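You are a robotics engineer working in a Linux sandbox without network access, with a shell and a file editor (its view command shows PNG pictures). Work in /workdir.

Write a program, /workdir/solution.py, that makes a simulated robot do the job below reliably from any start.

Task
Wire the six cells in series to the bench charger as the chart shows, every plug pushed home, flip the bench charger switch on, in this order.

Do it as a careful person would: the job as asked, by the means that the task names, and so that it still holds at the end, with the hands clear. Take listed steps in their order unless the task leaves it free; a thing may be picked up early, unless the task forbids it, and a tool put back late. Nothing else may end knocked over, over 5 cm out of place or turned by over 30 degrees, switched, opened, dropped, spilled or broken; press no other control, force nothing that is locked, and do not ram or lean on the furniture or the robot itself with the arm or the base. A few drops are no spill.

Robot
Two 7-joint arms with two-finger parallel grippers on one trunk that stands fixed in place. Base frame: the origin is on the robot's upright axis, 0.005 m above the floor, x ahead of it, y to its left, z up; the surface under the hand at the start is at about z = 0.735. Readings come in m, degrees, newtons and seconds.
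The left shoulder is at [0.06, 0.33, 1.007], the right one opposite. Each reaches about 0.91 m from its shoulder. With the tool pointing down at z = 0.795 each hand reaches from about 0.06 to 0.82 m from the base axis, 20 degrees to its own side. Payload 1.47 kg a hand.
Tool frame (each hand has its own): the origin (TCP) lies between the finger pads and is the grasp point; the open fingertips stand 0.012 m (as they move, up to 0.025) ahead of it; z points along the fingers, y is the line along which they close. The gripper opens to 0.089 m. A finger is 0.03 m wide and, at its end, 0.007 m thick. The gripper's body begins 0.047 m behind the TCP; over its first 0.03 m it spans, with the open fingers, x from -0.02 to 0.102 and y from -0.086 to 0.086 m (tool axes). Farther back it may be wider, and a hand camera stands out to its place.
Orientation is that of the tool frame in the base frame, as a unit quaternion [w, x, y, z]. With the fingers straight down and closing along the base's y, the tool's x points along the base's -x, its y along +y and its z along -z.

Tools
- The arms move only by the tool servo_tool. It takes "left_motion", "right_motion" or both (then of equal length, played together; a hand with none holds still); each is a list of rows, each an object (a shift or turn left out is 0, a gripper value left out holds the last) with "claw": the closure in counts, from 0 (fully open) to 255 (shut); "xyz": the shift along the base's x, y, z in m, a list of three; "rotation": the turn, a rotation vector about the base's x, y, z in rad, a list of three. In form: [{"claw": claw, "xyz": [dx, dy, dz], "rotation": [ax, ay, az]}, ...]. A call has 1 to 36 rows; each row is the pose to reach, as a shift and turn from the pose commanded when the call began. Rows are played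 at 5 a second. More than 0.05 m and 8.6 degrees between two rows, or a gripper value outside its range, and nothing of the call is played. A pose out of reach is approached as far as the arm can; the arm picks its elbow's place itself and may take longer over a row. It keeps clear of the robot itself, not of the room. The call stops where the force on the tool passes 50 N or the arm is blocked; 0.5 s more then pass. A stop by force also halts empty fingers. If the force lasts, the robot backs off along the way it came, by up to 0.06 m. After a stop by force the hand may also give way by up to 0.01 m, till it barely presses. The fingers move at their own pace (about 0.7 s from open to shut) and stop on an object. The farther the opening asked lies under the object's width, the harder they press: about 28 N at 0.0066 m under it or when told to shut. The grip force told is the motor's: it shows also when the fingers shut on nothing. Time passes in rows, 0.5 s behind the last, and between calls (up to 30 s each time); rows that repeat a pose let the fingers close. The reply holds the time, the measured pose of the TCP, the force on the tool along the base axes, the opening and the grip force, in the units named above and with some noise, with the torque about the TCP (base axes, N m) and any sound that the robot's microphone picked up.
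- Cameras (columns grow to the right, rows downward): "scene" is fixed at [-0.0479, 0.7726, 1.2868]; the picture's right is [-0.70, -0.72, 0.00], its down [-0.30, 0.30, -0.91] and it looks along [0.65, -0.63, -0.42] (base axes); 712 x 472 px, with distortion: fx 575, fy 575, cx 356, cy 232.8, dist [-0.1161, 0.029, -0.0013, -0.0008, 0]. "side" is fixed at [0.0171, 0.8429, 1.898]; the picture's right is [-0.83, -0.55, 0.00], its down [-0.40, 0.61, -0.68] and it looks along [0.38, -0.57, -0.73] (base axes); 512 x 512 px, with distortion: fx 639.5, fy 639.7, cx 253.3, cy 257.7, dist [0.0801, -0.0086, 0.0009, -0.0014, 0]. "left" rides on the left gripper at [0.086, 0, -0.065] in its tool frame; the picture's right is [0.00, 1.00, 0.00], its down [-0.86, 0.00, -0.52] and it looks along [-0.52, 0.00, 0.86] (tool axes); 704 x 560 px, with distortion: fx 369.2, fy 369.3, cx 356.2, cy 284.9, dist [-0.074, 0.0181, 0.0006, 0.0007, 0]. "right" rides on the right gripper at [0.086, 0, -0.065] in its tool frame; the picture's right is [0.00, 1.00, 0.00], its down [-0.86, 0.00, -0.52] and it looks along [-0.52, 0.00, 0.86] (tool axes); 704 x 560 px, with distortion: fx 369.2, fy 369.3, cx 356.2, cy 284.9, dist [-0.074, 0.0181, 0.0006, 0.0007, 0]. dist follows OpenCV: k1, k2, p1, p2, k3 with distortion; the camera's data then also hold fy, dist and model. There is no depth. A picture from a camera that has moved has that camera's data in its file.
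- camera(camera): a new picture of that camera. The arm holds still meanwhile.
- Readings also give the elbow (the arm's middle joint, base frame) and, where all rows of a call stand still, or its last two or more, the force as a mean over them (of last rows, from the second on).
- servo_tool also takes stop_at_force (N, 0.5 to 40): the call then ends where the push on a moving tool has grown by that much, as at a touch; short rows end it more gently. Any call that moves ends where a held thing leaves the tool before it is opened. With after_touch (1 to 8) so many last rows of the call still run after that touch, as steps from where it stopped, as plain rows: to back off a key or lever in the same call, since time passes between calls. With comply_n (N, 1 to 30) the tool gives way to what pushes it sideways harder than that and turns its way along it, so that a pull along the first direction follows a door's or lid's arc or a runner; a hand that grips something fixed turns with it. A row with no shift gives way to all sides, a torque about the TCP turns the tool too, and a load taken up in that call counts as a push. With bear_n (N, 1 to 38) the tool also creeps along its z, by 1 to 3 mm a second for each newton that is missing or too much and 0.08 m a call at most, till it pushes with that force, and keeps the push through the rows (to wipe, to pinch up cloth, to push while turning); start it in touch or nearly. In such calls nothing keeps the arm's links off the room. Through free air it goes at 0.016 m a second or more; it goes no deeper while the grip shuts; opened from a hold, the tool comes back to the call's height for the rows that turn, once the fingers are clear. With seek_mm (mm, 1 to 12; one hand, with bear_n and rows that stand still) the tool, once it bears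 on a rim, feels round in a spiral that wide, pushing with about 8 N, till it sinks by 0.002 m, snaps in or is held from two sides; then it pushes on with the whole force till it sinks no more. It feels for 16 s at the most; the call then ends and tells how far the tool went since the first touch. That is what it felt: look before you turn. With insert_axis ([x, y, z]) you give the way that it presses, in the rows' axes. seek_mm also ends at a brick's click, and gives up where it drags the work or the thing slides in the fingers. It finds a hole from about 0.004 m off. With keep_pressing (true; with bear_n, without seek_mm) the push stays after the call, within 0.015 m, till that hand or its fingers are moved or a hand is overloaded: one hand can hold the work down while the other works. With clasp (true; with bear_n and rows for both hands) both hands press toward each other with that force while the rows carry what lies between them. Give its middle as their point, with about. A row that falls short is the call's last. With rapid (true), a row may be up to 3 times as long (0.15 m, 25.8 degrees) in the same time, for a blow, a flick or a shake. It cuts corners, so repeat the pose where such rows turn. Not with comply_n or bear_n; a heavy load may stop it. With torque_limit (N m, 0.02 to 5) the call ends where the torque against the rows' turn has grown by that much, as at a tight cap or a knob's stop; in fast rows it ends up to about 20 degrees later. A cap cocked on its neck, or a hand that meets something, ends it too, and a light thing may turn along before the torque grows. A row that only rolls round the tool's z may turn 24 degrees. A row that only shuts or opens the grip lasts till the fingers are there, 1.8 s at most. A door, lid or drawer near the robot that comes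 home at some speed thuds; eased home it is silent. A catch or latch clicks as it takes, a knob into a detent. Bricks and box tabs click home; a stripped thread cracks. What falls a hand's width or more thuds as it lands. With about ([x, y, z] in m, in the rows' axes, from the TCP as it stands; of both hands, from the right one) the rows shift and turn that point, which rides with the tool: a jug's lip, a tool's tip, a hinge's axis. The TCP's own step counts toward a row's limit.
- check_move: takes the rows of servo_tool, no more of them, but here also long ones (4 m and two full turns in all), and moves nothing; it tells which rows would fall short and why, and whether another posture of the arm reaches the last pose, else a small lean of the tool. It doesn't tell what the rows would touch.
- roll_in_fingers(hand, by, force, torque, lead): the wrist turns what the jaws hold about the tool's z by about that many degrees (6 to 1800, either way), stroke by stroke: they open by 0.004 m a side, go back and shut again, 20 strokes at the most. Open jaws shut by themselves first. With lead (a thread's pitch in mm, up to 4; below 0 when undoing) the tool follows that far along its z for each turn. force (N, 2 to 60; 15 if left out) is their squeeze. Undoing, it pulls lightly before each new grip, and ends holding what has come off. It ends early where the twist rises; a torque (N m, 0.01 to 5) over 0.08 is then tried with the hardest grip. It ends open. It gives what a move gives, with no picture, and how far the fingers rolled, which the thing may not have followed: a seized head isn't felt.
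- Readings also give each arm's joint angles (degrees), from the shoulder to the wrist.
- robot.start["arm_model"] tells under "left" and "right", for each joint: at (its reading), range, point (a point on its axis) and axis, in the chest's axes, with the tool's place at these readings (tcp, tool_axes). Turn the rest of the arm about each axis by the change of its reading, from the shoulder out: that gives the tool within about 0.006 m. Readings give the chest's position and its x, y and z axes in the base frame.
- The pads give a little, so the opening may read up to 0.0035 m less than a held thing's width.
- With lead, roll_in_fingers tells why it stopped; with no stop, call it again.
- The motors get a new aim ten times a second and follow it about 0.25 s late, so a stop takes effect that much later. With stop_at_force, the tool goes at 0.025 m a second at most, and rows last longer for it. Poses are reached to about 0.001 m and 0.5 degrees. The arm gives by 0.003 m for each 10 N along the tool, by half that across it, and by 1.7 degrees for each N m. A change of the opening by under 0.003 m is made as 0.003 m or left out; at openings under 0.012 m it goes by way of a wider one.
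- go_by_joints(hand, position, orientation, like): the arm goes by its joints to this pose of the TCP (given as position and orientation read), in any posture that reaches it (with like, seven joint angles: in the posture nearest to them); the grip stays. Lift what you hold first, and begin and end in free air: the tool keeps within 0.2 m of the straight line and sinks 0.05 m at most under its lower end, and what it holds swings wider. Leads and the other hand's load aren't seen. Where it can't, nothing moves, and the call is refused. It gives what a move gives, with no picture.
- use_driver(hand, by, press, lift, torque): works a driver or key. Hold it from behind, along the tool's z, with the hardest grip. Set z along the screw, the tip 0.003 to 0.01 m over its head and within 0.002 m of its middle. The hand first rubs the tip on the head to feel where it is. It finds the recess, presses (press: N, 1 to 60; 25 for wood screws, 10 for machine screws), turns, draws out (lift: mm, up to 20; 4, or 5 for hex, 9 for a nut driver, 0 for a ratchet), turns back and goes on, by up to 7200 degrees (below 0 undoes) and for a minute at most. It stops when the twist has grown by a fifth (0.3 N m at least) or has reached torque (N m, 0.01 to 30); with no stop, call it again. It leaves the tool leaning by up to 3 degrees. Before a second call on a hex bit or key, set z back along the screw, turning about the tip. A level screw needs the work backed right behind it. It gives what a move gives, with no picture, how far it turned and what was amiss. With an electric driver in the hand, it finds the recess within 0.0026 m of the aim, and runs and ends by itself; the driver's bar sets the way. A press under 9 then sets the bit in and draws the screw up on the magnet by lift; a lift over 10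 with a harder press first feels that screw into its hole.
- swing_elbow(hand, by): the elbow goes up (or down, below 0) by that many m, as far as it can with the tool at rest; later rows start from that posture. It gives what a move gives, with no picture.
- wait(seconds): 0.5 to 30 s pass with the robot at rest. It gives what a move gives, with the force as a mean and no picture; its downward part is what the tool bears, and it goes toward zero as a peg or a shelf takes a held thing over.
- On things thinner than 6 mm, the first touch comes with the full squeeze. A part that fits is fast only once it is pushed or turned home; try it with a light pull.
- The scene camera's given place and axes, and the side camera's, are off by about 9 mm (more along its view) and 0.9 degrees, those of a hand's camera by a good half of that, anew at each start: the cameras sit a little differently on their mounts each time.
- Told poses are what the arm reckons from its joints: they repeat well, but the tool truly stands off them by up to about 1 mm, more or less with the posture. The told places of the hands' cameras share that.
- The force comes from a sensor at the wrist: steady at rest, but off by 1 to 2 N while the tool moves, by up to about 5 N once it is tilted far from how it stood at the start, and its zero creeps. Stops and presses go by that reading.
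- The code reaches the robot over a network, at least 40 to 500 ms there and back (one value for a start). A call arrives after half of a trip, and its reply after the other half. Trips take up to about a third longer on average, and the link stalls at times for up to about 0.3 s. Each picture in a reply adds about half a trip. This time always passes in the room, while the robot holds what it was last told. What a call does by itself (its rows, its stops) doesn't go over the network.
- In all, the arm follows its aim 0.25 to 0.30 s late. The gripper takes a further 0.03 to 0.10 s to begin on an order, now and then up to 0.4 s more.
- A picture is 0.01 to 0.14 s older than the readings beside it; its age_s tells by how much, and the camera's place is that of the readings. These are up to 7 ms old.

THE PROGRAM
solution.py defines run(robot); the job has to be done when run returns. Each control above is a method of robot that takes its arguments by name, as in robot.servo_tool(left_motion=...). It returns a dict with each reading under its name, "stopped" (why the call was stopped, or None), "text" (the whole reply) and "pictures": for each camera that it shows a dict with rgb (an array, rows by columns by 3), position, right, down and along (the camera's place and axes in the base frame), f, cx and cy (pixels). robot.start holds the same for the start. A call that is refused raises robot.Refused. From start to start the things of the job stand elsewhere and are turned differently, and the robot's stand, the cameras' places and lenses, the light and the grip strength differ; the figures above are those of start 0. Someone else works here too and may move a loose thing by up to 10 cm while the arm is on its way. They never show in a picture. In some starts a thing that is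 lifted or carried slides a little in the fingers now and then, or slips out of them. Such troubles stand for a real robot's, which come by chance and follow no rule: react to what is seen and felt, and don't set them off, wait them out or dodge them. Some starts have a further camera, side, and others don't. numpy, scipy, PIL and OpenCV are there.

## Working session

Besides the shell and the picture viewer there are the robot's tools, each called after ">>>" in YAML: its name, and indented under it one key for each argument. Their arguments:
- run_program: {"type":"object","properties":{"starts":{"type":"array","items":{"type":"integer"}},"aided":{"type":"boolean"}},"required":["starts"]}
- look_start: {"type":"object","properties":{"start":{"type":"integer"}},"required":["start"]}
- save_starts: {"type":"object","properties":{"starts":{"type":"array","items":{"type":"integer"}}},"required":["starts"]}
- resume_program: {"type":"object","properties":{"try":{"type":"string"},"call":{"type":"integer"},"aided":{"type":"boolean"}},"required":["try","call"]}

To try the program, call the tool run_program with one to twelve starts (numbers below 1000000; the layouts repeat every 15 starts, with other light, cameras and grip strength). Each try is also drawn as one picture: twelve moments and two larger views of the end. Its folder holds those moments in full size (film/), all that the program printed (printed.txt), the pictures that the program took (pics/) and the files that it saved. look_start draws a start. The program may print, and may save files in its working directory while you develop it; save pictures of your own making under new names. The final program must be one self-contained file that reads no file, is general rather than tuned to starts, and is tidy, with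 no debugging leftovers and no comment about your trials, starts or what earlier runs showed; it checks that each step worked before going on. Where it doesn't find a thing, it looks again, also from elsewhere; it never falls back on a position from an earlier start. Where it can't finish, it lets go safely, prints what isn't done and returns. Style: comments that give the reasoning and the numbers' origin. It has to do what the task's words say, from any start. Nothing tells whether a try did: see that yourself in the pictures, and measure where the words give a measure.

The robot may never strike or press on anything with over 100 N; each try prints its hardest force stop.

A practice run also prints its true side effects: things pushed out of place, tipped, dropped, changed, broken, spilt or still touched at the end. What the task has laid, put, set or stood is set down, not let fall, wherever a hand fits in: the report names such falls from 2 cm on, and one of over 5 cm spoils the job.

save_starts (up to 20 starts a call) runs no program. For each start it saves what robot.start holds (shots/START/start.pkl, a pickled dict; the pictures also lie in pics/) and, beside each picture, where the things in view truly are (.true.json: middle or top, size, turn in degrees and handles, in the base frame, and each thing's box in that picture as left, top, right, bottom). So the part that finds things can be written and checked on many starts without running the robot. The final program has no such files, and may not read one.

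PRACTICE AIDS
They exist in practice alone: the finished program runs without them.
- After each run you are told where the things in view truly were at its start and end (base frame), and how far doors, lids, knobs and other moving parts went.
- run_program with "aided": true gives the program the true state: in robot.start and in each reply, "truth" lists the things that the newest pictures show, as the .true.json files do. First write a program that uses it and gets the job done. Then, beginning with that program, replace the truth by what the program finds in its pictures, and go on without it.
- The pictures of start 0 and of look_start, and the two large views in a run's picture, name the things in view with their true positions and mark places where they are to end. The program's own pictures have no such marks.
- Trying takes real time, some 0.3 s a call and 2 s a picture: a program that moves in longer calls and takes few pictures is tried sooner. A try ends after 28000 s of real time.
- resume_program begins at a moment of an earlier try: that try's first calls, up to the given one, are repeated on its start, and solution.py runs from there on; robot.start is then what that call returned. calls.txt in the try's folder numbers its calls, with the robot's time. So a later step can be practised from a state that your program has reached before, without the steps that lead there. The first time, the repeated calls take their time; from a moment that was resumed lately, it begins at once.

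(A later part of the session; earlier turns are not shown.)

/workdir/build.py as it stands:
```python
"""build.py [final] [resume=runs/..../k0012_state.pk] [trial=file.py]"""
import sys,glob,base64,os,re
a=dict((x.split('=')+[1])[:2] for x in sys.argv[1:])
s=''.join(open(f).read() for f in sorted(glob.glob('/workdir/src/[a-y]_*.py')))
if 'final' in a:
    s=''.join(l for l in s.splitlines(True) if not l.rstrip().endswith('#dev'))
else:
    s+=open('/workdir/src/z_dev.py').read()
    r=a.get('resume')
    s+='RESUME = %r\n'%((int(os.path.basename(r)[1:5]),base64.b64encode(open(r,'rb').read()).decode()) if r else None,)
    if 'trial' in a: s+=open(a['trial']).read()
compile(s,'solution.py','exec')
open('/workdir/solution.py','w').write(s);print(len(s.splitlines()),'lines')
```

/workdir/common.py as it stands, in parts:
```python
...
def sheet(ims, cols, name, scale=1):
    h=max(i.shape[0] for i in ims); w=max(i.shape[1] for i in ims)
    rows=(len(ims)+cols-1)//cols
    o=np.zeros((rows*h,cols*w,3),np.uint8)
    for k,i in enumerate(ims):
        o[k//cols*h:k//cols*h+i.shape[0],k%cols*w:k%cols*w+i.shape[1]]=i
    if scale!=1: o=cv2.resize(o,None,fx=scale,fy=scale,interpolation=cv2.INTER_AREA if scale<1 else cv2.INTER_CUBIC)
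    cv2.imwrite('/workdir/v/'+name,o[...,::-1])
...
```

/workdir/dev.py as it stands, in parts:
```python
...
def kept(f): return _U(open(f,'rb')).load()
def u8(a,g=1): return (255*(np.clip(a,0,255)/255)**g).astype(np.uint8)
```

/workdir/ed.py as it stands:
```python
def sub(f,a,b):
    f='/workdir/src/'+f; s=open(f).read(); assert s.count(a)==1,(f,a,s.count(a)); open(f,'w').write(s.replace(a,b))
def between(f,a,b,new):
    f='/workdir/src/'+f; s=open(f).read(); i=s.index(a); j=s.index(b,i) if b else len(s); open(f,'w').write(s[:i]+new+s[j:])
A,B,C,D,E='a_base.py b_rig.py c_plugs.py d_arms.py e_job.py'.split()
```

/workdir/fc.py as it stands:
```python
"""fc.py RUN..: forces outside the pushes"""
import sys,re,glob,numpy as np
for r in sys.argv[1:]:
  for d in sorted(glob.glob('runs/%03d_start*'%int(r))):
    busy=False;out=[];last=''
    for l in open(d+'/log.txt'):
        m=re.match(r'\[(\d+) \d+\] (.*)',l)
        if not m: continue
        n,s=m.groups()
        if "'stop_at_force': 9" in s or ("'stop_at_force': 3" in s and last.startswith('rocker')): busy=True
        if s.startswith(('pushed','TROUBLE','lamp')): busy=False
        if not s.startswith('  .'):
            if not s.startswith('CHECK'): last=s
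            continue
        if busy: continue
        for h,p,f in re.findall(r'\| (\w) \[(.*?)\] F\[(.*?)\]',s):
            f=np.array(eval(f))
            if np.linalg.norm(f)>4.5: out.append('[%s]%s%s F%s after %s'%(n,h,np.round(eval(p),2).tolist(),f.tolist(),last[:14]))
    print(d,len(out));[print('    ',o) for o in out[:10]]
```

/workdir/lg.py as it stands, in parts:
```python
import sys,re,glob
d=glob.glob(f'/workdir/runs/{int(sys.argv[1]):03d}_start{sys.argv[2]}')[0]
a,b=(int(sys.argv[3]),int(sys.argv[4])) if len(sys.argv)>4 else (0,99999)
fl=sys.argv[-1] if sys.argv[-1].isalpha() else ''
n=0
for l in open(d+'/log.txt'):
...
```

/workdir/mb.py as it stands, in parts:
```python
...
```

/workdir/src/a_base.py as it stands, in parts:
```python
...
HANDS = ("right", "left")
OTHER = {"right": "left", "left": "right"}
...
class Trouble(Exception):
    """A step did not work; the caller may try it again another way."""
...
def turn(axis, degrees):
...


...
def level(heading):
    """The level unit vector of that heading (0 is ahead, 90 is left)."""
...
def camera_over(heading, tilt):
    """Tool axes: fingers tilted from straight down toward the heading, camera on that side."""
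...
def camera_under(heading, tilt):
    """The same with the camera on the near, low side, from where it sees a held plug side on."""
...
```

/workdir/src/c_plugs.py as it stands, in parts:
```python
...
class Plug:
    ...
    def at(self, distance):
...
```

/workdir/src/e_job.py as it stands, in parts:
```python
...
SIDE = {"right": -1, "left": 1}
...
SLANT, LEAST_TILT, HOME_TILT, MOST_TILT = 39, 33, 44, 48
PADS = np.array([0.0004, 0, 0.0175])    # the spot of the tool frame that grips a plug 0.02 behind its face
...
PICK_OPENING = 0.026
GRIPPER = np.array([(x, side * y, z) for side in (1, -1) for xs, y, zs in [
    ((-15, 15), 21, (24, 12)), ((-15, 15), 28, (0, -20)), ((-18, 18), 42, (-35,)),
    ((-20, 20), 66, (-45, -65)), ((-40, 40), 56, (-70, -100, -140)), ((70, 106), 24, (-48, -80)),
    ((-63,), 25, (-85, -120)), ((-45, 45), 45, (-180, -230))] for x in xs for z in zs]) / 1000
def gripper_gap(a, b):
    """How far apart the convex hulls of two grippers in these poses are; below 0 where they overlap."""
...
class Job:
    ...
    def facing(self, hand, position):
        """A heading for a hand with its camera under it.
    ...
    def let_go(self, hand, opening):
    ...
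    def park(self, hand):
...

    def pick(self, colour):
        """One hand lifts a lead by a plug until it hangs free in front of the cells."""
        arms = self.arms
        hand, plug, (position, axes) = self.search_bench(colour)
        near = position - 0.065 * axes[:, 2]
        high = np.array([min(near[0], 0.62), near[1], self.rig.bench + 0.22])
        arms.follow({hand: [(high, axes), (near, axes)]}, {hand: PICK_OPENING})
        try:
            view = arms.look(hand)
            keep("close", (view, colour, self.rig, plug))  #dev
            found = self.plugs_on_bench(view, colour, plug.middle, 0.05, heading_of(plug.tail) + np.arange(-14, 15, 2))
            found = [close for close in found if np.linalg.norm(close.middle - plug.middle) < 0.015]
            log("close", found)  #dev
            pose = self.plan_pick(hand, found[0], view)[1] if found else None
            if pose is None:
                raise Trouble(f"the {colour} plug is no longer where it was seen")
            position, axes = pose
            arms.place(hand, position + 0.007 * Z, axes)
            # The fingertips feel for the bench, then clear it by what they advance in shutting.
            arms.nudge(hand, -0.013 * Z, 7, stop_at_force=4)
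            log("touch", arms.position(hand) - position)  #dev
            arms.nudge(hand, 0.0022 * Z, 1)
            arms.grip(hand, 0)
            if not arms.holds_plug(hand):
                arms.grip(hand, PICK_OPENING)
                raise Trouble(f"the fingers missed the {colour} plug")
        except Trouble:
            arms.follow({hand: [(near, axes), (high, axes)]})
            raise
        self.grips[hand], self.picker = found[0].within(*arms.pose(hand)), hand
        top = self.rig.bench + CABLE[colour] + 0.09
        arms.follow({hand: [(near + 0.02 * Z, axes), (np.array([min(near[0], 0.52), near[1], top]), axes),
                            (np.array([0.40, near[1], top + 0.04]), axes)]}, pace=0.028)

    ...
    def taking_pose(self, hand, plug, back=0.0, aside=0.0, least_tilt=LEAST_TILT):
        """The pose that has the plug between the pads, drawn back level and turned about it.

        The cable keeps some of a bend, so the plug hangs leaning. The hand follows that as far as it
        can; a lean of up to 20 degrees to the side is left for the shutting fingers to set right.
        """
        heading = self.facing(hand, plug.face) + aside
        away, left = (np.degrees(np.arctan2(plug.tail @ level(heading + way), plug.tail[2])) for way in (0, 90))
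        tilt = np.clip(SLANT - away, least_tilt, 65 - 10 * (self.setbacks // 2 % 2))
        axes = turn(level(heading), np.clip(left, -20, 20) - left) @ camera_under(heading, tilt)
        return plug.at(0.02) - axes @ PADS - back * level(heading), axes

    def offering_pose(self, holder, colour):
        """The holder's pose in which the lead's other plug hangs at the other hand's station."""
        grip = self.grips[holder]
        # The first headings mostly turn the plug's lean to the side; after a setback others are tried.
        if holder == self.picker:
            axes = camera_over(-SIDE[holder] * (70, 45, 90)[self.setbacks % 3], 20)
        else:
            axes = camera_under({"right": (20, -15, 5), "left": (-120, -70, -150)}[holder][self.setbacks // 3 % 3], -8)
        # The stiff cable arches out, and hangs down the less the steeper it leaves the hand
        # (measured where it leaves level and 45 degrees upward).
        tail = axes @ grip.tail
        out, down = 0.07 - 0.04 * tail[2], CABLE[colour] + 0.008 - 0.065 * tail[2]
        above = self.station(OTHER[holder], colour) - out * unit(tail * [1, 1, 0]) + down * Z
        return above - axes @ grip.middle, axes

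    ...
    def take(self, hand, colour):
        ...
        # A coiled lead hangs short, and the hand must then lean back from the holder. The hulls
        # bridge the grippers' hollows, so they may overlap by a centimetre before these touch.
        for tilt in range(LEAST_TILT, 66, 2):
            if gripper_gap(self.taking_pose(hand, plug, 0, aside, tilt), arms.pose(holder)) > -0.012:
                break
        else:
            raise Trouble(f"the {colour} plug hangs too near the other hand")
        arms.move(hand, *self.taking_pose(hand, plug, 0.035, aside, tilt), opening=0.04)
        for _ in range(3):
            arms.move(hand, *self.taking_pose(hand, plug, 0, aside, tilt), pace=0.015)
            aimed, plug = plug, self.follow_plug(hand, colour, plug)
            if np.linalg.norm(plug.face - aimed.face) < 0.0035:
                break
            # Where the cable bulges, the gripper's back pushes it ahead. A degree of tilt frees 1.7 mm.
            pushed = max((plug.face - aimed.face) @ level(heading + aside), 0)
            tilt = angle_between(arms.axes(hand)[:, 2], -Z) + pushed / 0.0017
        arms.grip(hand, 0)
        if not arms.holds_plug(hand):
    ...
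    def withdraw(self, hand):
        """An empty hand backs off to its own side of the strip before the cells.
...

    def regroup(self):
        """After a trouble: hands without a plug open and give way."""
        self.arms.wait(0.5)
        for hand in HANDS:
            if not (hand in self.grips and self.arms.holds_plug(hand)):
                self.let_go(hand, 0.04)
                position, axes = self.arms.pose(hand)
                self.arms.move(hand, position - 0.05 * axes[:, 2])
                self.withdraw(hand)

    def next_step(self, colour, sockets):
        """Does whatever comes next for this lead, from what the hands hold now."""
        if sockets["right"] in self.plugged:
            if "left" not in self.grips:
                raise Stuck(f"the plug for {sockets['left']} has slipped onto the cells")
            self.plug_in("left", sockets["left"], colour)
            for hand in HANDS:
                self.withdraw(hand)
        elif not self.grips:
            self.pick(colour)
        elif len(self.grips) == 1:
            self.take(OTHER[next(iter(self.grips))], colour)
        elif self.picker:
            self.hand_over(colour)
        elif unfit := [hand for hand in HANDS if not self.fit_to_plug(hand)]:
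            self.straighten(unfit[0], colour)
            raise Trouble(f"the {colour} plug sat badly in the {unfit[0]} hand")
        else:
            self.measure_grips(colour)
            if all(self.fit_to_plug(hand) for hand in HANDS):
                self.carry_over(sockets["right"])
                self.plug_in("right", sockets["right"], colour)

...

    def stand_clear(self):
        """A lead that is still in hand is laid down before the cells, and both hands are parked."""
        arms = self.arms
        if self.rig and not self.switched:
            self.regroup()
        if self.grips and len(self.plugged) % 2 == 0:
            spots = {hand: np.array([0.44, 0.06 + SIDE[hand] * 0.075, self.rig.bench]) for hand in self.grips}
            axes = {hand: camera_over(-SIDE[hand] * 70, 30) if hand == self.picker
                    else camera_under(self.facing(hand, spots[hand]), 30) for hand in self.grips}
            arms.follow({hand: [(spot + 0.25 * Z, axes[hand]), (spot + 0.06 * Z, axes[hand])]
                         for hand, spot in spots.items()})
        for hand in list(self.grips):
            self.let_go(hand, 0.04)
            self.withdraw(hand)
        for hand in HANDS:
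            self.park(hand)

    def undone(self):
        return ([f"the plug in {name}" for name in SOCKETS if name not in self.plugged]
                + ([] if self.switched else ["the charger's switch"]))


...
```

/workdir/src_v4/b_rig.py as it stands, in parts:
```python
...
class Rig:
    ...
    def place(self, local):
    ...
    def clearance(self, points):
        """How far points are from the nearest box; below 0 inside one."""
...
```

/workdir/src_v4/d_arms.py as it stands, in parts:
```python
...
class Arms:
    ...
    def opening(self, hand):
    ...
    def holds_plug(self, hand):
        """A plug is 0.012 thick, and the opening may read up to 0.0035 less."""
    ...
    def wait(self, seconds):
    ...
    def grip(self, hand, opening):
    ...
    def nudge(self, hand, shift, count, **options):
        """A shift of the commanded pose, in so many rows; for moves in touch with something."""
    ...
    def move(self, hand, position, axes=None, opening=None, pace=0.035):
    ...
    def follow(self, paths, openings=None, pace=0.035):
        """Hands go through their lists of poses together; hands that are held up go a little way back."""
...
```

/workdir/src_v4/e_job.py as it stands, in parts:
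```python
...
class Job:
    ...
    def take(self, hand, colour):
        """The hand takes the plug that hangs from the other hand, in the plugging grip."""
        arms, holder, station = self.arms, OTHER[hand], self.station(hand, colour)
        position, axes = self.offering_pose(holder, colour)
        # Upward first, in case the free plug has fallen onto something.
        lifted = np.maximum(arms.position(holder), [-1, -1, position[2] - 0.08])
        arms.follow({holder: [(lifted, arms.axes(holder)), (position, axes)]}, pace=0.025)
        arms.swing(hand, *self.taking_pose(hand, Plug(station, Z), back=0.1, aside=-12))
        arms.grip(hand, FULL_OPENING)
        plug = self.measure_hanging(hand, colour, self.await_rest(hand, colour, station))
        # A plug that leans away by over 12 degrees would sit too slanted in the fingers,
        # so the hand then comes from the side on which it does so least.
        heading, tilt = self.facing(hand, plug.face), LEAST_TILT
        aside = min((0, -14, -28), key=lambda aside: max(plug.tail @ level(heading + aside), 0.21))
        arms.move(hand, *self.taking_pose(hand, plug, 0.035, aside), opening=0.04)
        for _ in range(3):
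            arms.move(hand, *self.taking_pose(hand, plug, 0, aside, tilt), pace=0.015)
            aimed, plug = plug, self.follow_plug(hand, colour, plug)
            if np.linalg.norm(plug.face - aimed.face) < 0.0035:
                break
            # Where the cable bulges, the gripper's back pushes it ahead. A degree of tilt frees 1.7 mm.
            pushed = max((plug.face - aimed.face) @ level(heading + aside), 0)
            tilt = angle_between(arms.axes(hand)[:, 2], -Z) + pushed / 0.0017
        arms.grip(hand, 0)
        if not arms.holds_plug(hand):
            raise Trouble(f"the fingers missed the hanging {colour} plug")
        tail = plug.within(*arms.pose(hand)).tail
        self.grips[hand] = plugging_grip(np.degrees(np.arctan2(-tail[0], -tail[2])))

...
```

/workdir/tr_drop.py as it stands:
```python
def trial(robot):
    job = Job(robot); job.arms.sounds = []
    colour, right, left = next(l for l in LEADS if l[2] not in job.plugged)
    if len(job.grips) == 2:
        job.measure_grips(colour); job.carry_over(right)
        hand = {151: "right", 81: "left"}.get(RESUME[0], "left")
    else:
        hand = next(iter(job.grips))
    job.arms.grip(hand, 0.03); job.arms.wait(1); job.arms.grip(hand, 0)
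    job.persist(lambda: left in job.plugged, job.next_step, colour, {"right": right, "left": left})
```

```bash
cd /workdir && for r in 22 23 24 25 26 27; do python sm.py $r | grep -v sought | cut -c1-260; done; python fc.py 22 23 24 25 26 27; python lg.py 23 120 59 110 cj | cut -c1-250 | tail -36
```

```text
== runs/022_start120
   ![44] >> heard: thud
   !![50] TROUBLE the plug slipped out of the right hand
[65] pick(0.45,-0.23 s0.94) [91]lean12@47 s0.94 b0/1.0 [112]lean19@-95 s0.94 b1/1.0 R38 s0.94 L39 s0.84 ag(0.7,-0.7 s0.96) [122]c+(0.4) in10 3 9 9* 12* 16*>18(-0.6,0.3) ag(0.2,-0.2 s0.97) [136]1+(0.6) in7 6 11 15 18 16* 22*>19(-0.1,-0.6)
== runs/023_start120
   ![61] >> heard: thud,thud
   !![67] TROUBLE the plug slipped out of the left hand
   !![77] TROUBLE a move of the left hand fell short (out of reach)
   !![87] TROUBLE a move of the left hand fell short (out of reach)
   !![97] TROUBLE a move of the left hand fell short (out of reach)
   !![107] TROUBLE a move of the left hand fell short (out of reach)
   !![117] TROUBLE a move of the left hand fell short (out of reach)
   !![127] TROUBLE a move of the left hand fell short (out of reach)
   !![137] TROUBLE a move of the left hand fell short (out of reach)
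   !![147] TROUBLE a move of the left hand fell short (out of reach)
   !![150] Traceback (most recent call last):
   
== runs/024_start120
 R38 s0.84 L39 s0.93
   !![90] TROUBLE the plug slipped out of the left hand
    [107]lean45@49 s0.98 b1/1.0 R38 s0.89 L40 s0.88 ag(1.0,-0.6 s0.88) [117]c+(0.3) in7 6 13 17 16* 21*>18(-1.1,0.2) ag(0.9,-0.7 s0.91) [130]1+(0.4) in10 3 8 9 10* 15*>18(-0.3,0.3)
== runs/025_start120
   ![122] >> heard: thud
   !![128] TROUBLE the plug slipped out of the left hand
[143] pick(0.49,0.37 s0.92) [158]lean8@-84 s1.00 b1/1.0 [175]lean9@-59 s1.00 b0/1.0 R38 s0.86 L42 s0.90 ag(0.9,-0.8 s0.88) [185]1-(0.4) in7 6 12 16 15* 18*>18(-0.4,0.4) ag(0.2,-0.2 s0.96) [197]2+(0.6) in9 4 9 13 13* 16*>19(0.6,-0.3)
== runs/026_start120
   !![145] TROUBLE the plug slipped out of the right hand
   ![150] >> heard: thud,thud
[160] pick(0.41,0.04 s0.95)
   !![173] TROUBLE a move of the right hand fell short (out of reach)
    [190]lean27@52 s0.96 b1/1.0 [207]lean12@-114 s1.00 b5/1.0 b2/1.0 taut215
   !![218] TROUBLE the blue plug sat badly in the right hand
    [235]lean11@-108 s0.98 b0/1.0 R38 s0.83 L46 s0.97 ag(0.9,-1.3 s0.88) [245]1-(0.4) in10 3 8 8* 11* 15*>19(-0.6,0.3) ag(0.6,-0.1 s0.94) [258]2+(0.3) in9
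   !![266] NOTE afresh 0.009557665200918164
    0 7 11 11* 15*>19(-0.5,0.7)
== runs/027_start120
 R38 s0.73 L42 s0.86
   !![160] TROUBLE the plug slipped out of the right hand
    [177]lean23@-170 s0.94 b1/1.0 R38 s1.00 L43 s0.87 ag(0.6,-0.8 s0.92) [187]1-(0.4) in9 3 8 8* 11* 15*>19(-0.3,0.4) ag(0.3,0.1 s0.91) [199]2+(0.8) in10 3 8 9 11* 15*>19(-0.4,-0.5)
runs/022_start120 0
runs/023_start120 0
runs/024_start120 0
runs/025_start120 0
runs/026_start120 1
     [172]R[0.42, 0.08, 1.08] F[-15.4, -7.6, -11.6] after hanging Plug([
runs/027_start120 0
[65 102]   . go_by  2s | R [0.3293,0.0539,0.9675] F[0.1,-0.1,0.4] op 0.0497/0 J[65,-7,4,133,-49,51,-80] e[0.06,-0.32,1.3]
[66 103]   . servo  2s | R [0.3295,0.0538,0.9674] F[0.1,0.0,0.2] op 0.0883/0 J[65,-7,4,133,-48,52,-79] e[0.06,-0.31,1.3]
[67 103] hanging None guess [0.44   0.05   0.9335]
[67 103] TROUBLE the plug slipped out of the left hand
[71 105]   . wait {'seconds': 0.5} 1s | R [0.3295,0.0538,0.9674] F[0.1,-0.1,0.2] op 0.0883/0 J[65,-7,4,133,-48,52,-79] e[0.06,-0.31,1.3] | L [0.4579,0.0804,1.2483] F[-0.6,0.3,0.0] op 0.0000/23 J[20,13,24,53,-14,115,96] e[0.16,0.27,1.28]
[72 107]   . servo  1s | R [0.3295,0.0543,0.9674] F[0.4,-0.1,0.2] op 0.0405/0 J[64,-7,4,133,-49,51,-79] e[0.06,-0.32,1.3]
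[73 108]   . servo  2s | R [0.2981,0.0547,1.0062] F[0.2,0.0,0.3] op 0.0405/0 J[67,-12,7,131,-44,58,-81] e[0.05,-0.34,1.3]
[74 112]   . servo  3s | R [0.5001,-0.2,1.0381] F[0.2,-0.1,-0.1] op 0.0405/0 J[60,-16,-37,121,-17,62,-149] e[0.07,-0.38,1.3]
[75 113]   . servo  1s | L [0.4578,0.0808,1.2483] F[-0.5,0.1,0.1] op 0.0400/0 J[19,13,24,53,-14,115,96] e[0.16,0.27,1.28]
[76 115]   . servo  1s | L [0.4546,0.0775,1.2778] F[-0.7,0.0,0.3] op 0.0400/0 J[33,30,18,18,-23,133,94] e[0.21,0.21,1.24] >> left hand out of reach,approached as far as the arm can: row 3 (row 3: the arm is stretched; short by 0.011 m and 0.0 degrees
[77 116]   . servo  1s | L [0.4579,0.0809,1.2477] F[-0.5,-0.1,0.0] op 0.0400/0 J[15,14,30,53,-16,116,97] e[0.16,0.28,1.28]
[77 116] TROUBLE a move of the left hand fell short (out of reach)
[81 118]   . wait {'seconds': 0.5} 1s | R [0.4998,-0.1998,1.0382] F[0.3,-0.3,0.4] op 0.0405/0 J[60,-16,-37,121,-17,62,-149] e[0.07,-0.38,1.3] | L [0.4579,0.0808,1.2477] F[-0.5,-0.2,0.0] op 0.0400/0 J[15,14,30,53,-16,116,97] e[0.16,0.28,1.28]
[82 119]   . servo  1s | R [0.4998,-0.1998,1.0382] F[0.3,-0.3,0.3] op 0.0405/0 J[60,-16,-37,121,-17,62,-149] e[0.07,-0.38,1.3]
[83 120]   . servo  1s | R [0.4893,-0.1995,1.0876] F[0.1,-0.1,0.0] op 0.0405/0 J[60,-19,-34,116,-17,70,-148] e[0.06,-0.39,1.3]
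[84 122]   . servo  1s | R [0.5002,-0.2006,1.087] F[0.1,-0.3,0.1] op 0.0405/0 J[60,-16,-36,114,-16,70,-150] e[0.06,-0.38,1.3]
[85 123]   . servo  1s | L [0.4579,0.0807,1.2477] F[-0.3,0.0,-0.1] op 0.0400/0 J[15,14,30,53,-16,116,97] e[0.16,0.28,1.28]
[86 124]   . servo  2s | L [0.4554,0.0769,1.2767] F[-0.7,0.3,0.1] op 0.0400/0 J[30,29,27,22,-27,132,96] e[0.21,0.22,1.24] >> left hand out of reach,approached as far as the arm can: row 3 (row 3: the arm is stretched; short by 0.011 m and 0.0 degrees
[87 126]   . servo  1s | L [0.4575,0.0815,1.2473] F[-0.2,0.1,0.0] op 0.0400/0 J[8,15,40,53,-19,116,99] e[0.17,0.28,1.28]
[87 126] TROUBLE a move of the left hand fell short (out of reach)
[91 127]   . wait {'seconds': 0.5} 1s | R [0.5003,-0.2003,1.0872] F[0.2,-0.3,0.1] op 0.0405/0 J[60,-16,-36,114,-16,70,-150] e[0.06,-0.38,1.3] | L [0.4576,0.0816,1.2475] F[-0.1,0.3,0.1] op 0.0400/0 J[8,15,40,53,-19,116,99] e[0.17,0.28,1.28]
[92 128]   . servo  1s | R [0.5003,-0.2003,1.0872] F[0.3,-0.3,0.1] op 0.0405/0 J[60,-16,-36,114,-16,70,-150] e[0.06,-0.38,1.3]
[93 130]   . servo  1s | R [0.49,-0.1996,1.1363] F[0.3,-0.3,0.0] op 0.0405/0 J[60,-17,-34,107,-15,78,-150] e[0.06,-0.38,1.3]
[94 132]   . servo  1s | R [0.4998,-0.2001,1.1362] F[-0.1,0.0,0.2] op 0.0405/0 J[60,-15,-35,105,-14,77,-151] e[0.07,-0.38,1.3]
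[95 133]   . servo  1s | L [0.4576,0.0816,1.2475] F[-0.3,0.2,0.0] op 0.0400/0 J[8,15,40,53,-19,116,99] e[0.17,0.28,1.28]
[96 134]   . servo  1s | L [0.4557,0.0777,1.2758] F[-0.6,0.7,-0.2] op 0.0400/0 J[26,29,37,23,-32,132,98] e[0.21,0.22,1.24] >> left hand out of reach,approached as far as the arm can: row 3 (row 3: the arm is stretched; short by 0.012 m and 0.0 degree
[97 136]   . servo  1s | L [0.4572,0.0815,1.2473] F[-0.7,0.4,-0.1] op 0.0400/0 J[0,17,52,53,-23,117,102] e[0.18,0.29,1.28]
[97 136] TROUBLE a move of the left hand fell short (out of reach)
[101 137]   . wait {'seconds': 0.5} 1s | R [0.4997,-0.2001,1.1361] F[0.2,-0.3,0.0] op 0.0405/0 J[60,-15,-35,105,-14,77,-151] e[0.07,-0.38,1.3] | L [0.4572,0.0815,1.2474] F[-0.6,0.4,-0.1] op 0.0400/0 J[0,17,52,53,-23,117,102] e[0.18,0.29,1.28]
[102 138]   . servo  1s | R [0.4997,-0.2001,1.1361] F[0.2,-0.3,0.2] op 0.0405/0 J[60,-15,-35,105,-14,77,-151] e[0.07,-0.38,1.3]
[103 140]   . servo  1s | R [0.4894,-0.1994,1.1855] F[0.4,-0.2,0.4] op 0.0405/0 J[60,-14,-33,96,-14,85,-152] e[0.07,-0.37,1.3]
[104 142]   . servo  1s | R [0.5002,-0.2004,1.1378] F[0.4,-0.4,0.1] op 0.0405/0 J[59,-15,-34,105,-14,77,-152] e[0.07,-0.37,1.3]
[105 143]   . servo  1s | L [0.4572,0.0815,1.2474] F[-0.7,0.4,-0.1] op 0.0400/0 J[0,17,52,53,-23,117,102] e[0.18,0.29,1.28]
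[106 144]   . servo  1s | L [0.4555,0.0782,1.2771] F[-0.4,0.3,-0.1] op 0.0400/0 J[25,30,44,22,-38,133,98] e[0.21,0.22,1.24] >> left hand out of reach,approached as far as the arm can: row 3 (row 3: the arm is stretched; short by 0.011 m and 0.0 degre
[107 145]   . servo  2s | L [0.4569,0.0817,1.2475] F[-0.5,0.3,0.1] op 0.0400/0 J[-7,23,72,52,-33,120,106] e[0.19,0.3,1.27]
[107 145] TROUBLE a move of the left hand fell short (out of reach)
```

```bash
cd /workdir && python lg.py 26 120 145 182 cjp | cut -c1-260 | grep -v camer
```

```text
[145 231] hanging Plug([0.4277 0.0735 0.8882], [0. 0. 1.], 0.90) guess [0.44   0.07   0.9285]
[145 231] TROUBLE the plug slipped out of the right hand
[149 233]   . wait {'seconds': 0.5} 3s | R [0.4061,0.0577,1.1229] F[0.1,-0.6,-0.1] op 0.0028/26 J[57,18,-14,67,8,103,-156] e[0.15,-0.22,1.27] | L [0.4141,0.1766,0.9624] F[-0.4,-0.7,-0.2] op 0.0883/0 J[7,-25,0,150,49,51,80] e[-0.02,0.34,1.29]
[150 235]   . servo  2s | R [0.4061,0.0577,1.1229] F[0.1,-0.6,0.0] op 0.0400/0 J[57,18,-14,67,8,103,-156] e[0.15,-0.22,1.27] >> heard: thud,thud
[151 237]   . servo  1s | R [0.4126,0.0603,1.1727] F[0.2,-0.8,0.0] op 0.0400/0 J[53,28,-14,44,10,116,-156] e[0.18,-0.19,1.24]
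[152 240]   . servo  3s | R [0.4998,-0.2001,1.1386] F[0.2,-0.7,0.1] op 0.0400/0 J[-40,12,66,80,-10,103,-176] e[0.15,-0.34,1.29]
[153 241]   . servo  1s | L [0.4141,0.1766,0.9624] F[-0.3,-0.8,-0.2] op 0.0405/0 J[7,-25,0,150,49,51,80] e[-0.02,0.34,1.29]
[154 243]   . servo  1s | L [0.4065,0.2081,1.0008] F[-0.2,-0.7,-0.4] op 0.0405/0 J[4,-30,-4,147,42,60,83] e[-0.04,0.34,1.29]
[155 245]   . servo  2s | L [0.5003,0.2077,1.0386] F[0.1,-0.3,0.1] op 0.0405/0 J[0,-9,9,116,14,68,109] e[0.07,0.32,1.3]
[155 245] CHECKPOINT
[156 248]   . go_by  3s | L [0.4502,0.2762,1.0501] F[0.0,0.8,0.1] op 0.0405/0 J[9,-38,1,147,-6,43,13] e[-0.08,0.35,1.27]
[157 249]   . servo  1s | L [0.4503,0.2761,1.0502] F[0.0,0.8,0.1] op 0.0888/0 J[9,-38,1,147,-6,43,13] e[-0.08,0.35,1.27]
[158 249] plans [(0.53, Plug([0.7376 0.407  0.7445], [ 0.961 -0.276  0.   ], 0.91)), (0.31, Plug([0.5823 0.4529 0.7445], [ 0.848 -0.53   0.   ], 0.90)), (1.17, Plug([0.7383 0.2828 0.7445], [0.914 0.407 0.   ], 0.89)), (0.71, Plug([0.6043 0.4889 0.7445], [ 0.84
[159 254]   . servo  3s | L [0.4088,0.0408,0.8289] F[-0.2,0.6,0.1] op 0.0260/0 J[4,10,40,133,-34,40,102] e[0.15,0.29,1.29]
[160 254] close [Plug([0.411  0.0434 0.7445], [0.866 0.5   0.   ], 0.95)]
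[161 256]   . servo  2s | L [0.4232,0.0503,0.7739] F[-0.3,0.7,0.2] op 0.0255/0 J[7,20,34,132,-47,35,109] e[0.2,0.28,1.27]
[162 258]   . servo {'stop_at_force': 4} 2s | L [0.4236,0.0507,0.766] F[-0.5,0.4,0.7] op 0.0255/0 J[8,21,33,132,-49,34,110] e[0.2,0.28,1.26] STOP row 6 (left hand): touch
[162 258] touch [ 0.0003  0.0002 -0.0005]
[163 258]   . servo  1s | L [0.4238,0.0506,0.768] F[-0.4,0.5,0.2] op 0.0260/0 J[8,21,33,132,-48,35,110] e[0.2,0.28,1.27]
[164 260]   . servo  2s | L [0.4237,0.0507,0.768] F[-0.3,0.4,0.2] op 0.0115/28 J[8,20,33,132,-49,34,110] e[0.2,0.28,1.27]
[165 263]   . servo  9s | L [0.3993,0.0419,1.0784] F[-0.2,0.7,0.1] op 0.0115/28 J[5,-13,38,112,-7,75,74] e[0.03,0.3,1.3]
[165 263] CHECKPOINT
[166 267]   . servo  8s | L [0.3916,0.0984,1.219] F[0.1,-0.1,-0.1] op 0.0115/28 J[20,-25,8,106,9,80,-16] e[-0.02,0.35,1.29]
[167 270]   . go_by  5s | R [0.3294,0.054,1.0171] F[0.3,-0.2,0.2] op 0.0400/0 J[67,-11,3,129,-44,57,-85] e[0.06,-0.33,1.3]
[168 272]   . servo  2s | R [0.3297,0.0541,1.0169] F[0.3,-0.6,0.1] op 0.0888/0 J[67,-11,3,129,-44,57,-85] e[0.06,-0.33,1.3]
[169 272] hanging Plug([0.4845 0.0524 1.0605], [0.023 0.499 0.866], 0.64) guess [0.44   0.05   0.9835]
[170 274]   . wait {'seconds': 0.5} 2s | R [0.3297,0.0541,1.0169] F[0.2,-0.6,0.0] op 0.0888/0 J[67,-11,3,129,-44,57,-85] e[0.06,-0.33,1.3] | L [0.3916,0.0984,1.219] F[-0.3,0.2,-0.3] op 0.0115/28 J[20,-25,8,106,9,80,-16] e[-0.02,0.35,1.29]
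[171 274] hanging Plug([0.4845 0.0524 1.0605], [0.023 0.499 0.866], 0.64) guess [0.44   0.05   0.9835]
[172 276]   . servo  4s | R [0.4158,0.0788,1.0836] F[-15.4,-7.6,-11.6] op 0.0697/0 J[63,3,1,104,-44,70,-84] e[0.09,-0.27,1.3] >> right hand out of reach,approached as far as the arm can: row 7 (row 7: the arm would meet the other arm; short by 0.005 m and 1.0 
[173 278]   . servo  3s | R [0.362,0.0587,1.0426] F[0.5,-0.2,0.3] op 0.0697/0 J[63,-6,3,118,-39,64,-90] e[0.07,-0.31,1.3]
[173 278] TROUBLE a move of the right hand fell short (out of reach)
[177 280]   . wait {'seconds': 0.5} 1s | R [0.3622,0.0587,1.0426] F[0.6,-0.3,0.2] op 0.0697/0 J[63,-6,3,118,-39,64,-90] e[0.07,-0.31,1.3] | L [0.3916,0.0985,1.2192] F[-0.3,0.1,-0.2] op 0.0115/28 J[20,-25,8,106,9,80,-17] e[-0.02,0.35,1.29]
[178 281]   . servo  1s | R [0.3621,0.0586,1.0426] F[0.7,-0.3,0.4] op 0.0396/0 J[63,-6,3,118,-39,64,-90] e[0.07,-0.31,1.3]
[179 283]   . servo  2s | R [0.3334,0.0645,1.0835] F[0.4,-0.5,0.2] op 0.0396/0 J[65,-8,6,114,-37,71,-91] e[0.06,-0.32,1.3]
[180 286]   . servo  5s | R [0.5002,-0.2009,1.0839] F[0.4,-0.4,0.1] op 0.0396/0 J[55,-15,-31,114,-15,70,-145] e[0.06,-0.37,1.3]
[180 286] CHECKPOINT
[181 289]   . servo  6s | L [0.4395,0.1183,1.2189] F[-0.4,-0.4,-0.1] op 0.0115/28 J[26,-10,-6,90,18,93,-69] e[0.06,0.34,1.3]
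[182 291]   . go_by  3s | R [0.3294,0.054,1.0167] F[0.7,-0.3,0.1] op 0.0396/0 J[65,-11,4,129,-44,57,-85] e[0.06,-0.33,1.3]
```

```bash
cd /workdir && cat > e8.py <<'EOF'
from ed import *
between(E,'        tilt = np.clip(SLANT - away, least_tilt','    def offering_pose(','''        most_tilt = 65 - 10 * (self.setbacks // 2 % 2)
        # A coiled lead hangs short, and the hand must then lean back from the holder. The hulls
        # bridge the grippers' hollows, so they may overlap by a centimetre before these touch.
        for tilt in np.arange(np.clip(SLANT - away, least_tilt, most_tilt), 66, 2):
            axes = turn(level(heading), np.clip(left, -20, 20) - left) @ camera_under(heading, tilt)
            pose = (plug.at(0.02) - axes @ PADS - back * level(heading), axes)
            if gripper_gap(pose, self.arms.pose(OTHER[hand])) > -0.012:
                return pose
        raise Trouble(f"the plug hangs too near the {OTHER[hand]} hand")

''')
between(E,'''        heading = self.facing(hand, plug.face)
        aside = min(''','        for _ in range(3):\n            arms.move(hand, *self.taking','''        heading, tilt = self.facing(hand, plug.face), LEAST_TILT
        aside = min((0, -14, -28), key=lambda aside: max(plug.tail @ level(heading + aside), 0.21))
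        arms.move(hand, *self.taking_pose(hand, plug, 0.035, aside), opening=0.04)
''')
between(E,'    def regroup(self):','    def next_step(','''    def give_way(self, hand):
        """The hand opens and withdraws; one that is low first draws back along its fingers."""
        self.let_go(hand, 0.04)
        position, axes = self.arms.pose(hand)
        if position[2] < self.rig.bench + 0.34:
            self.arms.move(hand, position - 0.05 * axes[:, 2])
        self.withdraw(hand)

    def lay_down(self):
        """The lead in hand is lowered onto the strip before the cells, unless one end is plugged in, and let go."""
        paths = {}
        for hand in self.grips:
            spot = np.array([0.44, 0.06 + SIDE[hand] * 0.075, self.rig.bench])
            axes = camera_over(-SIDE[hand] * 70, 30) if hand == self.picker else self.upright(hand, spot, 30)
            paths[hand] = [(spot + 0.25 * Z, axes), (spot + 0.05 * Z, axes)]
        if paths and len(self.plugged) % 2 == 0:
            self.arms.follow(paths, pace=0.025)
        for hand in paths:
            self.give_way(hand)

    def regroup(self):
        """After a trouble: hands without a plug give way, and a lead held only by its cable is laid down."""
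        arms = self.arms
        arms.wait(0.5)
        firm = [hand for hand in self.grips if arms.holds_plug(hand)]
        holders = firm or [hand for hand in self.grips if arms.opening(hand) > 0.0015]
        for hand in HANDS:
            if hand not in holders:
                self.give_way(hand)
        if not firm:
            self.lay_down()

''')
between(E,'    def stand_clear(self):','    def undone(','''    def stand_clear(self):
        if self.rig and not self.switched:
            self.regroup()
            self.lay_down()
        for hand in HANDS:
            self.park(hand)

''')
sub(E,'''self.upright(hand, spot, 30)''','''camera_under(self.facing(hand, spot), 30)''')
EOF
python e8.py; python mb.py tr_drop.py 21:120:42 21:120:59 21:120:81 21:120:120 21:120:137 21:120:151
```

```text
1507 lines
[64.0, 90.0, 127.0, 190.0, 218.0, 239.0]
```

>>> resume_program:
  try: "021_start120"
  call: 59

```text
start 120: the program ran to its end; ended at 384 s after 212 calls; force stops 0; side effects: st red b is still touched; picture: runs/028_start120/film.png
truly, at the start (base frame, m): blue lead middle [0.474, 0.168, 0.74]; blue plug middle [0.409, 0.222, 0.743], turned -115.0 degrees; blue plug middle [0.391, 0.184, 0.743], turned -115.0 degrees; blue lead middle [0.584, 0.35, 0.74]; blue plug middle [0.517, 0.402, 0.743], turned -113.0 degrees; blue plug middle [0.501, 0.363, 0.743], turned -113.0 degrees; blue lead middle [0.672, 0.424, 0.74]; blue plug middle [0.612, 0.484, 0.743], turned -120.0 degrees; blue plug middle [0.591, 0.447, 0.743], turned -120.0 degrees; blue lead middle [0.816, 0.338, 0.74]; blue plug middle [0.732, 0.326, 0.743], turned -67.0 degrees; blue plug middle [0.748, 0.288, 0.743], turned -67.0 degrees; blue lead middle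 [0.833, 0.4, 0.74]; blue plug middle [0.763, 0.444, 0.743], turned -109.0 degrees; blue plug middle [0.748, 0.405, 0.743], turned -105.0 degrees; red lead middle [0.566, -0.226, 0.74]
truly, at the end (base frame, m): blue lead middle [0.474, 0.168, 0.74]; blue plug middle [0.409, 0.222, 0.743], turned -115.0 degrees; blue plug middle [0.391, 0.184, 0.743], turned -115.0 degrees; blue lead middle [0.584, 0.35, 0.74]; blue plug middle [0.517, 0.402, 0.743], turned -113.0 degrees; blue plug middle [0.501, 0.363, 0.743], turned -113.0 degrees; blue lead middle [0.672, 0.424, 0.74]; blue plug middle [0.612, 0.484, 0.743], turned -120.0 degrees; blue plug middle [0.591, 0.447, 0.743], turned -120.0 degrees; blue lead middle [0.816, 0.338, 0.74]; blue plug middle [0.732, 0.326, 0.743], turned -67.0 degrees; blue plug middle [0.748, 0.288, 0.743], turned -67.0 degrees; blue lead middle [0.833, 0.4, 0.74]; blue plug middle [0.763, 0.444, 0.743], turned -109.0 degrees; blue plug middle [0.748, 0.405, 0.743], turned -105.0 degrees; red lead middle [0.454, 0.095, 0.846]
<run_path>.Trouble: a move of the right hand fell short (out of reach)
calls 271 sim 383.3 real 393
```

>>> resume_program:
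  try: "021_start120"
  call: 137

```text
start 120: the program ran to its end; ended at 319 s after 77 calls; force stops 0; side effects: st link1 a is still touched; st link1 is still touched; picture: runs/029_start120/film.png
truly, at the start (base frame, m): blue lead middle [0.474, 0.168, 0.74]; blue plug middle [0.409, 0.222, 0.743], turned -115.0 degrees; blue plug middle [0.391, 0.184, 0.743], turned -115.0 degrees; blue lead middle [0.584, 0.35, 0.74]; blue plug middle [0.517, 0.402, 0.743], turned -113.0 degrees; blue plug middle [0.501, 0.363, 0.743], turned -113.0 degrees; blue lead middle [0.672, 0.424, 0.74]; blue plug middle [0.612, 0.484, 0.743], turned -120.0 degrees; blue plug middle [0.591, 0.447, 0.743], turned -120.0 degrees; blue lead middle [0.816, 0.338, 0.74]; blue plug middle [0.732, 0.326, 0.743], turned -67.0 degrees; blue plug middle [0.748, 0.288, 0.743], turned -67.0 degrees; blue lead middle [0.833, 0.4, 0.74]; blue plug middle [0.763, 0.444, 0.743], turned -109.0 degrees; blue plug middle [0.748, 0.405, 0.743], turned -105.0 degrees; red lead middle [0.566, -0.226, 0.74]
truly, at the end (base frame, m): blue lead middle [0.488, -0.029, 0.807]; blue plug middle [0.442, -0.017, 0.804], turned -34.0 degrees; blue plug middle [0.424, 0.008, 0.747], turned 27.0 degrees; blue lead middle [0.584, 0.35, 0.74]; blue plug middle [0.517, 0.402, 0.743], turned -113.0 degrees; blue plug middle [0.501, 0.363, 0.743], turned -113.0 degrees; blue lead middle [0.672, 0.424, 0.74]; blue plug middle [0.612, 0.484, 0.743], turned -120.0 degrees; blue plug middle [0.591, 0.447, 0.743], turned -120.0 degrees; blue lead middle [0.816, 0.338, 0.74]; blue plug middle [0.732, 0.326, 0.743], turned -67.0 degrees; blue plug middle [0.748, 0.288, 0.743], turned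 -67.0 degrees; blue lead middle [0.833, 0.4, 0.74]; blue plug middle [0.763, 0.444, 0.743], turned -109.0 degrees; blue plug middle [0.748, 0.405, 0.743], turned -105.0 degrees; red lead middle [0.728, -0.054, 0.865]
<run_path>.Trouble: a move of the right hand fell short (out of reach)
calls 214 sim 318.4 real 274
```

```bash
cd /workdir && for r in 28 29; do python sm.py $r | grep -v sought | cut -c1-260; done; python fc.py 28 29
```

```text
== runs/028_start120
   ![61] >> heard: thud,thud
   !![67] TROUBLE the plug slipped out of the left hand
[84] pick(0.40,0.10 s0.79)
   !![92] TROUBLE the fingers missed the red plug
[109] pick(0.40,0.11 s0.83)
   !![117] TROUBLE the fingers missed the red plug
[134] pick(0.40,0.11 s0.85)
   !![142] TROUBLE the fingers missed the red plug
[159] pick(0.40,0.12 s0.86)
   !![167] TROUBLE the fingers missed the red plug
[184] pick(0.39,0.12 s0.85)
   !![192] TROUBLE the fingers missed the red plug
[209] pick(0.39,0.12 s0.91)
   !![218] TROUBLE a move of the right hand fell short (out of reach)
[235] pick(0.39,0.11 s0.85)
   !![243] TROUBLE the fingers missed the red plug
[260] pick(0.39,0.12 s0.92)
   !![268] TROUBLE a move of the right hand fell short (out of reach)
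   !![271] Traceback (most recent call last):
   
== runs/029_start120
   !![145] TROUBLE the plug slipped out of the right hand
   !![154] TROUBLE a move of the right hand fell short (out of reach)
   !![163] TROUBLE a move of the right hand fell short (out of reach)
   !![171] TROUBLE a move of the right hand fell short (out of reach)
   !![179] TROUBLE a move of the right hand fell short (out of reach)
   !![187] TROUBLE a move of the right hand fell short (out of reach)
   !![195] TROUBLE a move of the right hand fell short (out of reach)
   !![203] TROUBLE a move of the right hand fell short (out of reach)
   !![211] TROUBLE a move of the right hand fell short (out of reach)
   !![214] Traceback (most recent call last):
   
runs/028_start120 32
     [85]R[0.41, 0.1, 0.77] F[-1.6, -0.9, 5.6] after close [Plug([0
     [86]R[0.41, 0.11, 0.77] F[-2.2, -1.8, 10.5] after close [Plug([0
     [87]R[0.41, 0.1, 0.77] F[-2.0, -3.0, 13.8] after close [Plug([0
     [90]R[0.41, 0.11, 0.77] F[-0.2, 0.0, 6.9] after touch [0.0018 
     [110]R[0.41, 0.11, 0.77] F[-0.3, -0.6, 5.9] after close [Plug([0
     [111]R[0.41, 0.11, 0.77] F[-0.5, -2.0, 10.5] after close [Plug([0
     [112]R[0.41, 0.11, 0.77] F[1.4, -3.3, 10.2] after close [Plug([0
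     [116]R[0.41, 0.11, 0.77] F[-1.1, -0.4, 6.0] after touch [0.0017 
     [135]R[0.41, 0.11, 0.77] F[-0.4, -0.6, 5.8] after close [Plug([0
     [136]R[0.41, 0.11, 0.77] F[0.8, -1.7, 8.7] after close [Plug([0
runs/029_start120 8
     [153]R[0.45, -0.01, 0.8] F[9.1, 1.2, 19.4] after TROUBLE the pl
     [162]R[0.45, -0.01, 0.8] F[8.9, 1.7, 18.8] after TROUBLE a move
     [170]R[0.45, -0.01, 0.8] F[8.5, 2.0, 18.3] after TROUBLE a move
     [178]R[0.45, -0.01, 0.8] F[8.6, 2.3, 19.3] after TROUBLE a move
     [186]R[0.45, -0.01, 0.8] F[8.6, 2.6, 19.4] after TROUBLE a move
     [194]R[0.45, -0.01, 0.8] F[8.7, 1.8, 19.6] after TROUBLE a move
     [202]R[0.45, -0.01, 0.8] F[9.0, 1.7, 18.7] after TROUBLE a move
     [210]R[0.45, -0.01, 0.8] F[8.1, 1.9, 17.5] after TROUBLE a move
```

```bash
cd /workdir && python lg.py 28 120 76 92 cp | cut -c1-300 | grep -v camer; python lg.py 29 120 149 154 cj | cut -c1-400; cat > /tmp/v.py <<'EOF'
import sys; sys.path.insert(0,'/workdir')
from dev import *
ims=[]
for f in sorted(glob.glob('runs/028_start120/k00[78]*_bench.pk'))+sorted(glob.glob('runs/028_start120/k*_close.pk'))[:1]+sorted(glob.glob('runs/028_start120/k*_close.pk'))[-1:]:
    v=kept(f)[0]; ims.append(u8(v.rgb)); print(f)
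sheet(ims[-3:],3,'a.png',0.7)
EOF
python /tmp/v.py
```

```text
[76 116]   . servo  2s | L [0.5007,0.1999,1.1384] F[-0.5,0.3,0.2] op 0.0400/0
[76 116] CHECKPOINT
[77 120]   . go_by  3s | R [0.5503,-0.2441,1.0494] F[0.6,0.0,0.4] op 0.0405/0
[78 121]   . servo  1s | R [0.5502,-0.2441,1.0494] F[0.5,0.0,0.4] op 0.0888/0
[79 121] plans []
[80 124]   . go_by  1s | R [0.4194,-0.0937,1.0496] F[0.2,-0.2,0.3] op 0.0888/0
[81 125]   . servo  1s | R [0.4199,-0.0938,1.0496] F[0.3,-0.2,0.4] op 0.0888/0
[82 125] plans [(10.33, Plug([0.4    0.1039 0.7445], [1. 0. 0.], 0.74)), (11.07, Plug([0.4011 0.092  0.7445], [ 0.99  -0.139  0.   ], 0.70))]
[83 129]   . servo  3s | R [0.4148,0.1035,0.8283] F[0.2,-0.3,0.3] op 0.0260/0
[84 129] close [Plug([0.397  0.105  0.7445], [ 0.998 -0.07   0.   ], 0.79), Plug([0.3981 0.0915 0.7445], [ 0.995 -0.105  0.   ], 0.71)]
[85 131]   . servo  2s | R [0.4123,0.1046,0.7737] F[-1.6,-0.9,5.6] op 0.0260/0
[86 132]   . servo  2s | R [0.4127,0.1057,0.7736] F[-2.2,-1.8,10.5] op 0.0265/1
[87 134]   . servo  2s | R [0.4124,0.1036,0.7728] F[-2.0,-3.0,13.8] op 0.0269/2
[88 136]   . servo {'stop_at_force': 4} 4s | R [0.4138,0.1058,0.7683] F[-0.2,0.3,2.7] op 0.0269/0 STOP row 5 (right hand): touch
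[88 136] touch [0.0018 0.0019 0.0048]
[89 136]   . servo  2s | R [0.4139,0.1055,0.7695] F[-0.8,0.4,2.9] op 0.0269/0
[90 138]   . servo  3s | R [0.4148,0.106,0.7732] F[-0.2,0.0,6.9] op 0.0000/22
[91 139]   . servo  4s | R [0.4144,0.1063,0.7745] F[-1.2,0.0,3.1] op 0.0260/0
[92 142]   . servo  3s | R [0.4143,0.1022,0.9531] F[0.1,-0.5,0.4] op 0.0260/0
[92 142] TROUBLE the fingers missed the red plug
[149 233]   . wait {'seconds': 0.5} 3s | R [0.4061,0.0576,1.1229] F[0.3,-0.8,-0.2] op 0.0028/25 J[57,18,-14,67,8,103,-156] e[0.15,-0.22,1.27] | L [0.4139,0.1769,0.9627] F[-0.4,-0.8,-0.1] op 0.0883/0 J[7,-25,0,150,49,51,80] e[-0.02,0.34,1.29]
[150 235]   . servo  3s | L [0.414,0.1769,0.9627] F[-0.3,-0.7,-0.2] op 0.0400/0 J[7,-25,0,150,49,51,80] e[-0.02,0.34,1.29]
[151 237]   . servo  4s | L [0.4069,0.2081,1.0013] F[-0.4,-0.7,-0.5] op 0.0400/0 J[5,-30,-5,148,42,60,83] e[-0.04,0.34,1.29]
[152 239]   . servo  6s | L [0.5,0.2077,1.038] F[-0.4,-0.2,-0.1] op 0.0400/0 J[2,-8,8,116,13,68,109] e[0.07,0.32,1.3]
[153 243]   . servo  11s | R [0.4493,-0.0112,0.8032] F[9.1,1.2,19.4] op 0.0039/25 J[57,16,-20,135,-78,9,-74] e[0.14,-0.23,1.28]
[154 245]   . servo  5s | R [0.4306,-0.0192,0.8458] F[0.4,-0.6,0.2] op 0.0028/26 J[52,5,-12,140,-53,17,-101] e[0.11,-0.28,1.29]
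[154 245] TROUBLE a move of the right hand fell short (out of reach)
runs/028_start120/k0079_bench.pk
runs/028_start120/k0082_bench.pk
runs/028_start120/k0084_close.pk
runs/028_start120/k0260_close.pk
```

View /workdir/v/a.png

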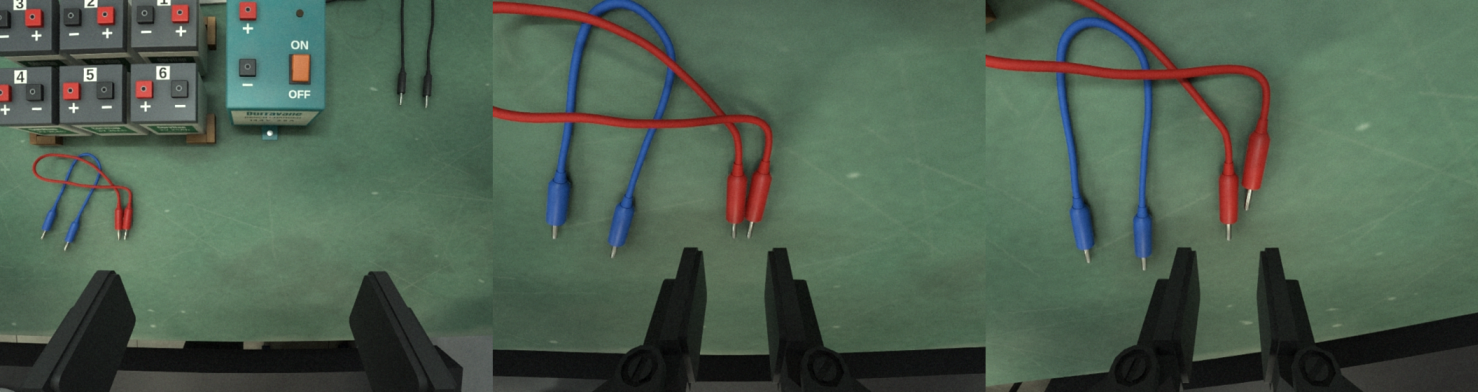

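```bash
cd /workdir && cat > e9.py <<'EOF'
from ed import *
sub(E,'''            arms.place(hand, position + 0.007 * Z, axes)
''','''            arms.place(hand, position + 0.013 * Z, axes)
''')
sub(E,'''arms.nudge(hand, -0.013 * Z, 7, stop_at_force=4)''','''arms.nudge(hand, -0.019 * Z, 10, stop_at_force=4)''')
sub(E,'''                arms.grip(hand, PICK_OPENING)
                raise Trouble(f"the fingers missed the {colour} plug")
''','''                arms.grip(hand, PICK_OPENING)
                self.shove(hand, found[0], position, axes)
                raise Trouble(f"the fingers missed the {colour} plug")
''')
sub(E,'''    def pick(self, colour):''','''    def shove(self, hand, plug, position, axes):
        """The shut fingers push a lying plug back by its pin, away from whatever lay in their way beside it."""
        start, end = (position + 0.002 * Z + along * plug.tail for along in (-0.056, -0.005))
        if min(self.rig.clearance(spot + GRIPPER @ axes.T).min() for spot in (start, end)) > 0.003:
            self.arms.move(hand, position + 0.03 * Z, axes)
            self.arms.move(hand, start + 0.03 * Z, opening=0)
            self.arms.nudge(hand, -0.03 * Z, 10, stop_at_force=4)
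            self.arms.nudge(hand, end - start, 12, stop_at_force=4)

    def pick(self, colour):''')
sub(E,'''(spot + 0.05 * Z, axes)]
        if paths and len(self.plugged) % 2 == 0:
            self.arms.follow(paths, pace=0.025)
''','''(spot + 0.1 * Z, axes)]
        if paths and len(self.plugged) % 2 == 0:
            self.arms.follow(paths, pace=0.025)
            for hand in paths:
                self.arms.nudge(hand, -0.055 * Z, 14, stop_at_force=3)
''')
EOF
python e9.py; python mb.py tr_drop.py 21:120:42 21:120:59 21:120:81 21:120:120 21:120:137 21:120:151
```

```text
1519 lines
[64.0, 90.0, 127.0, 190.0, 218.0, 239.0]
```

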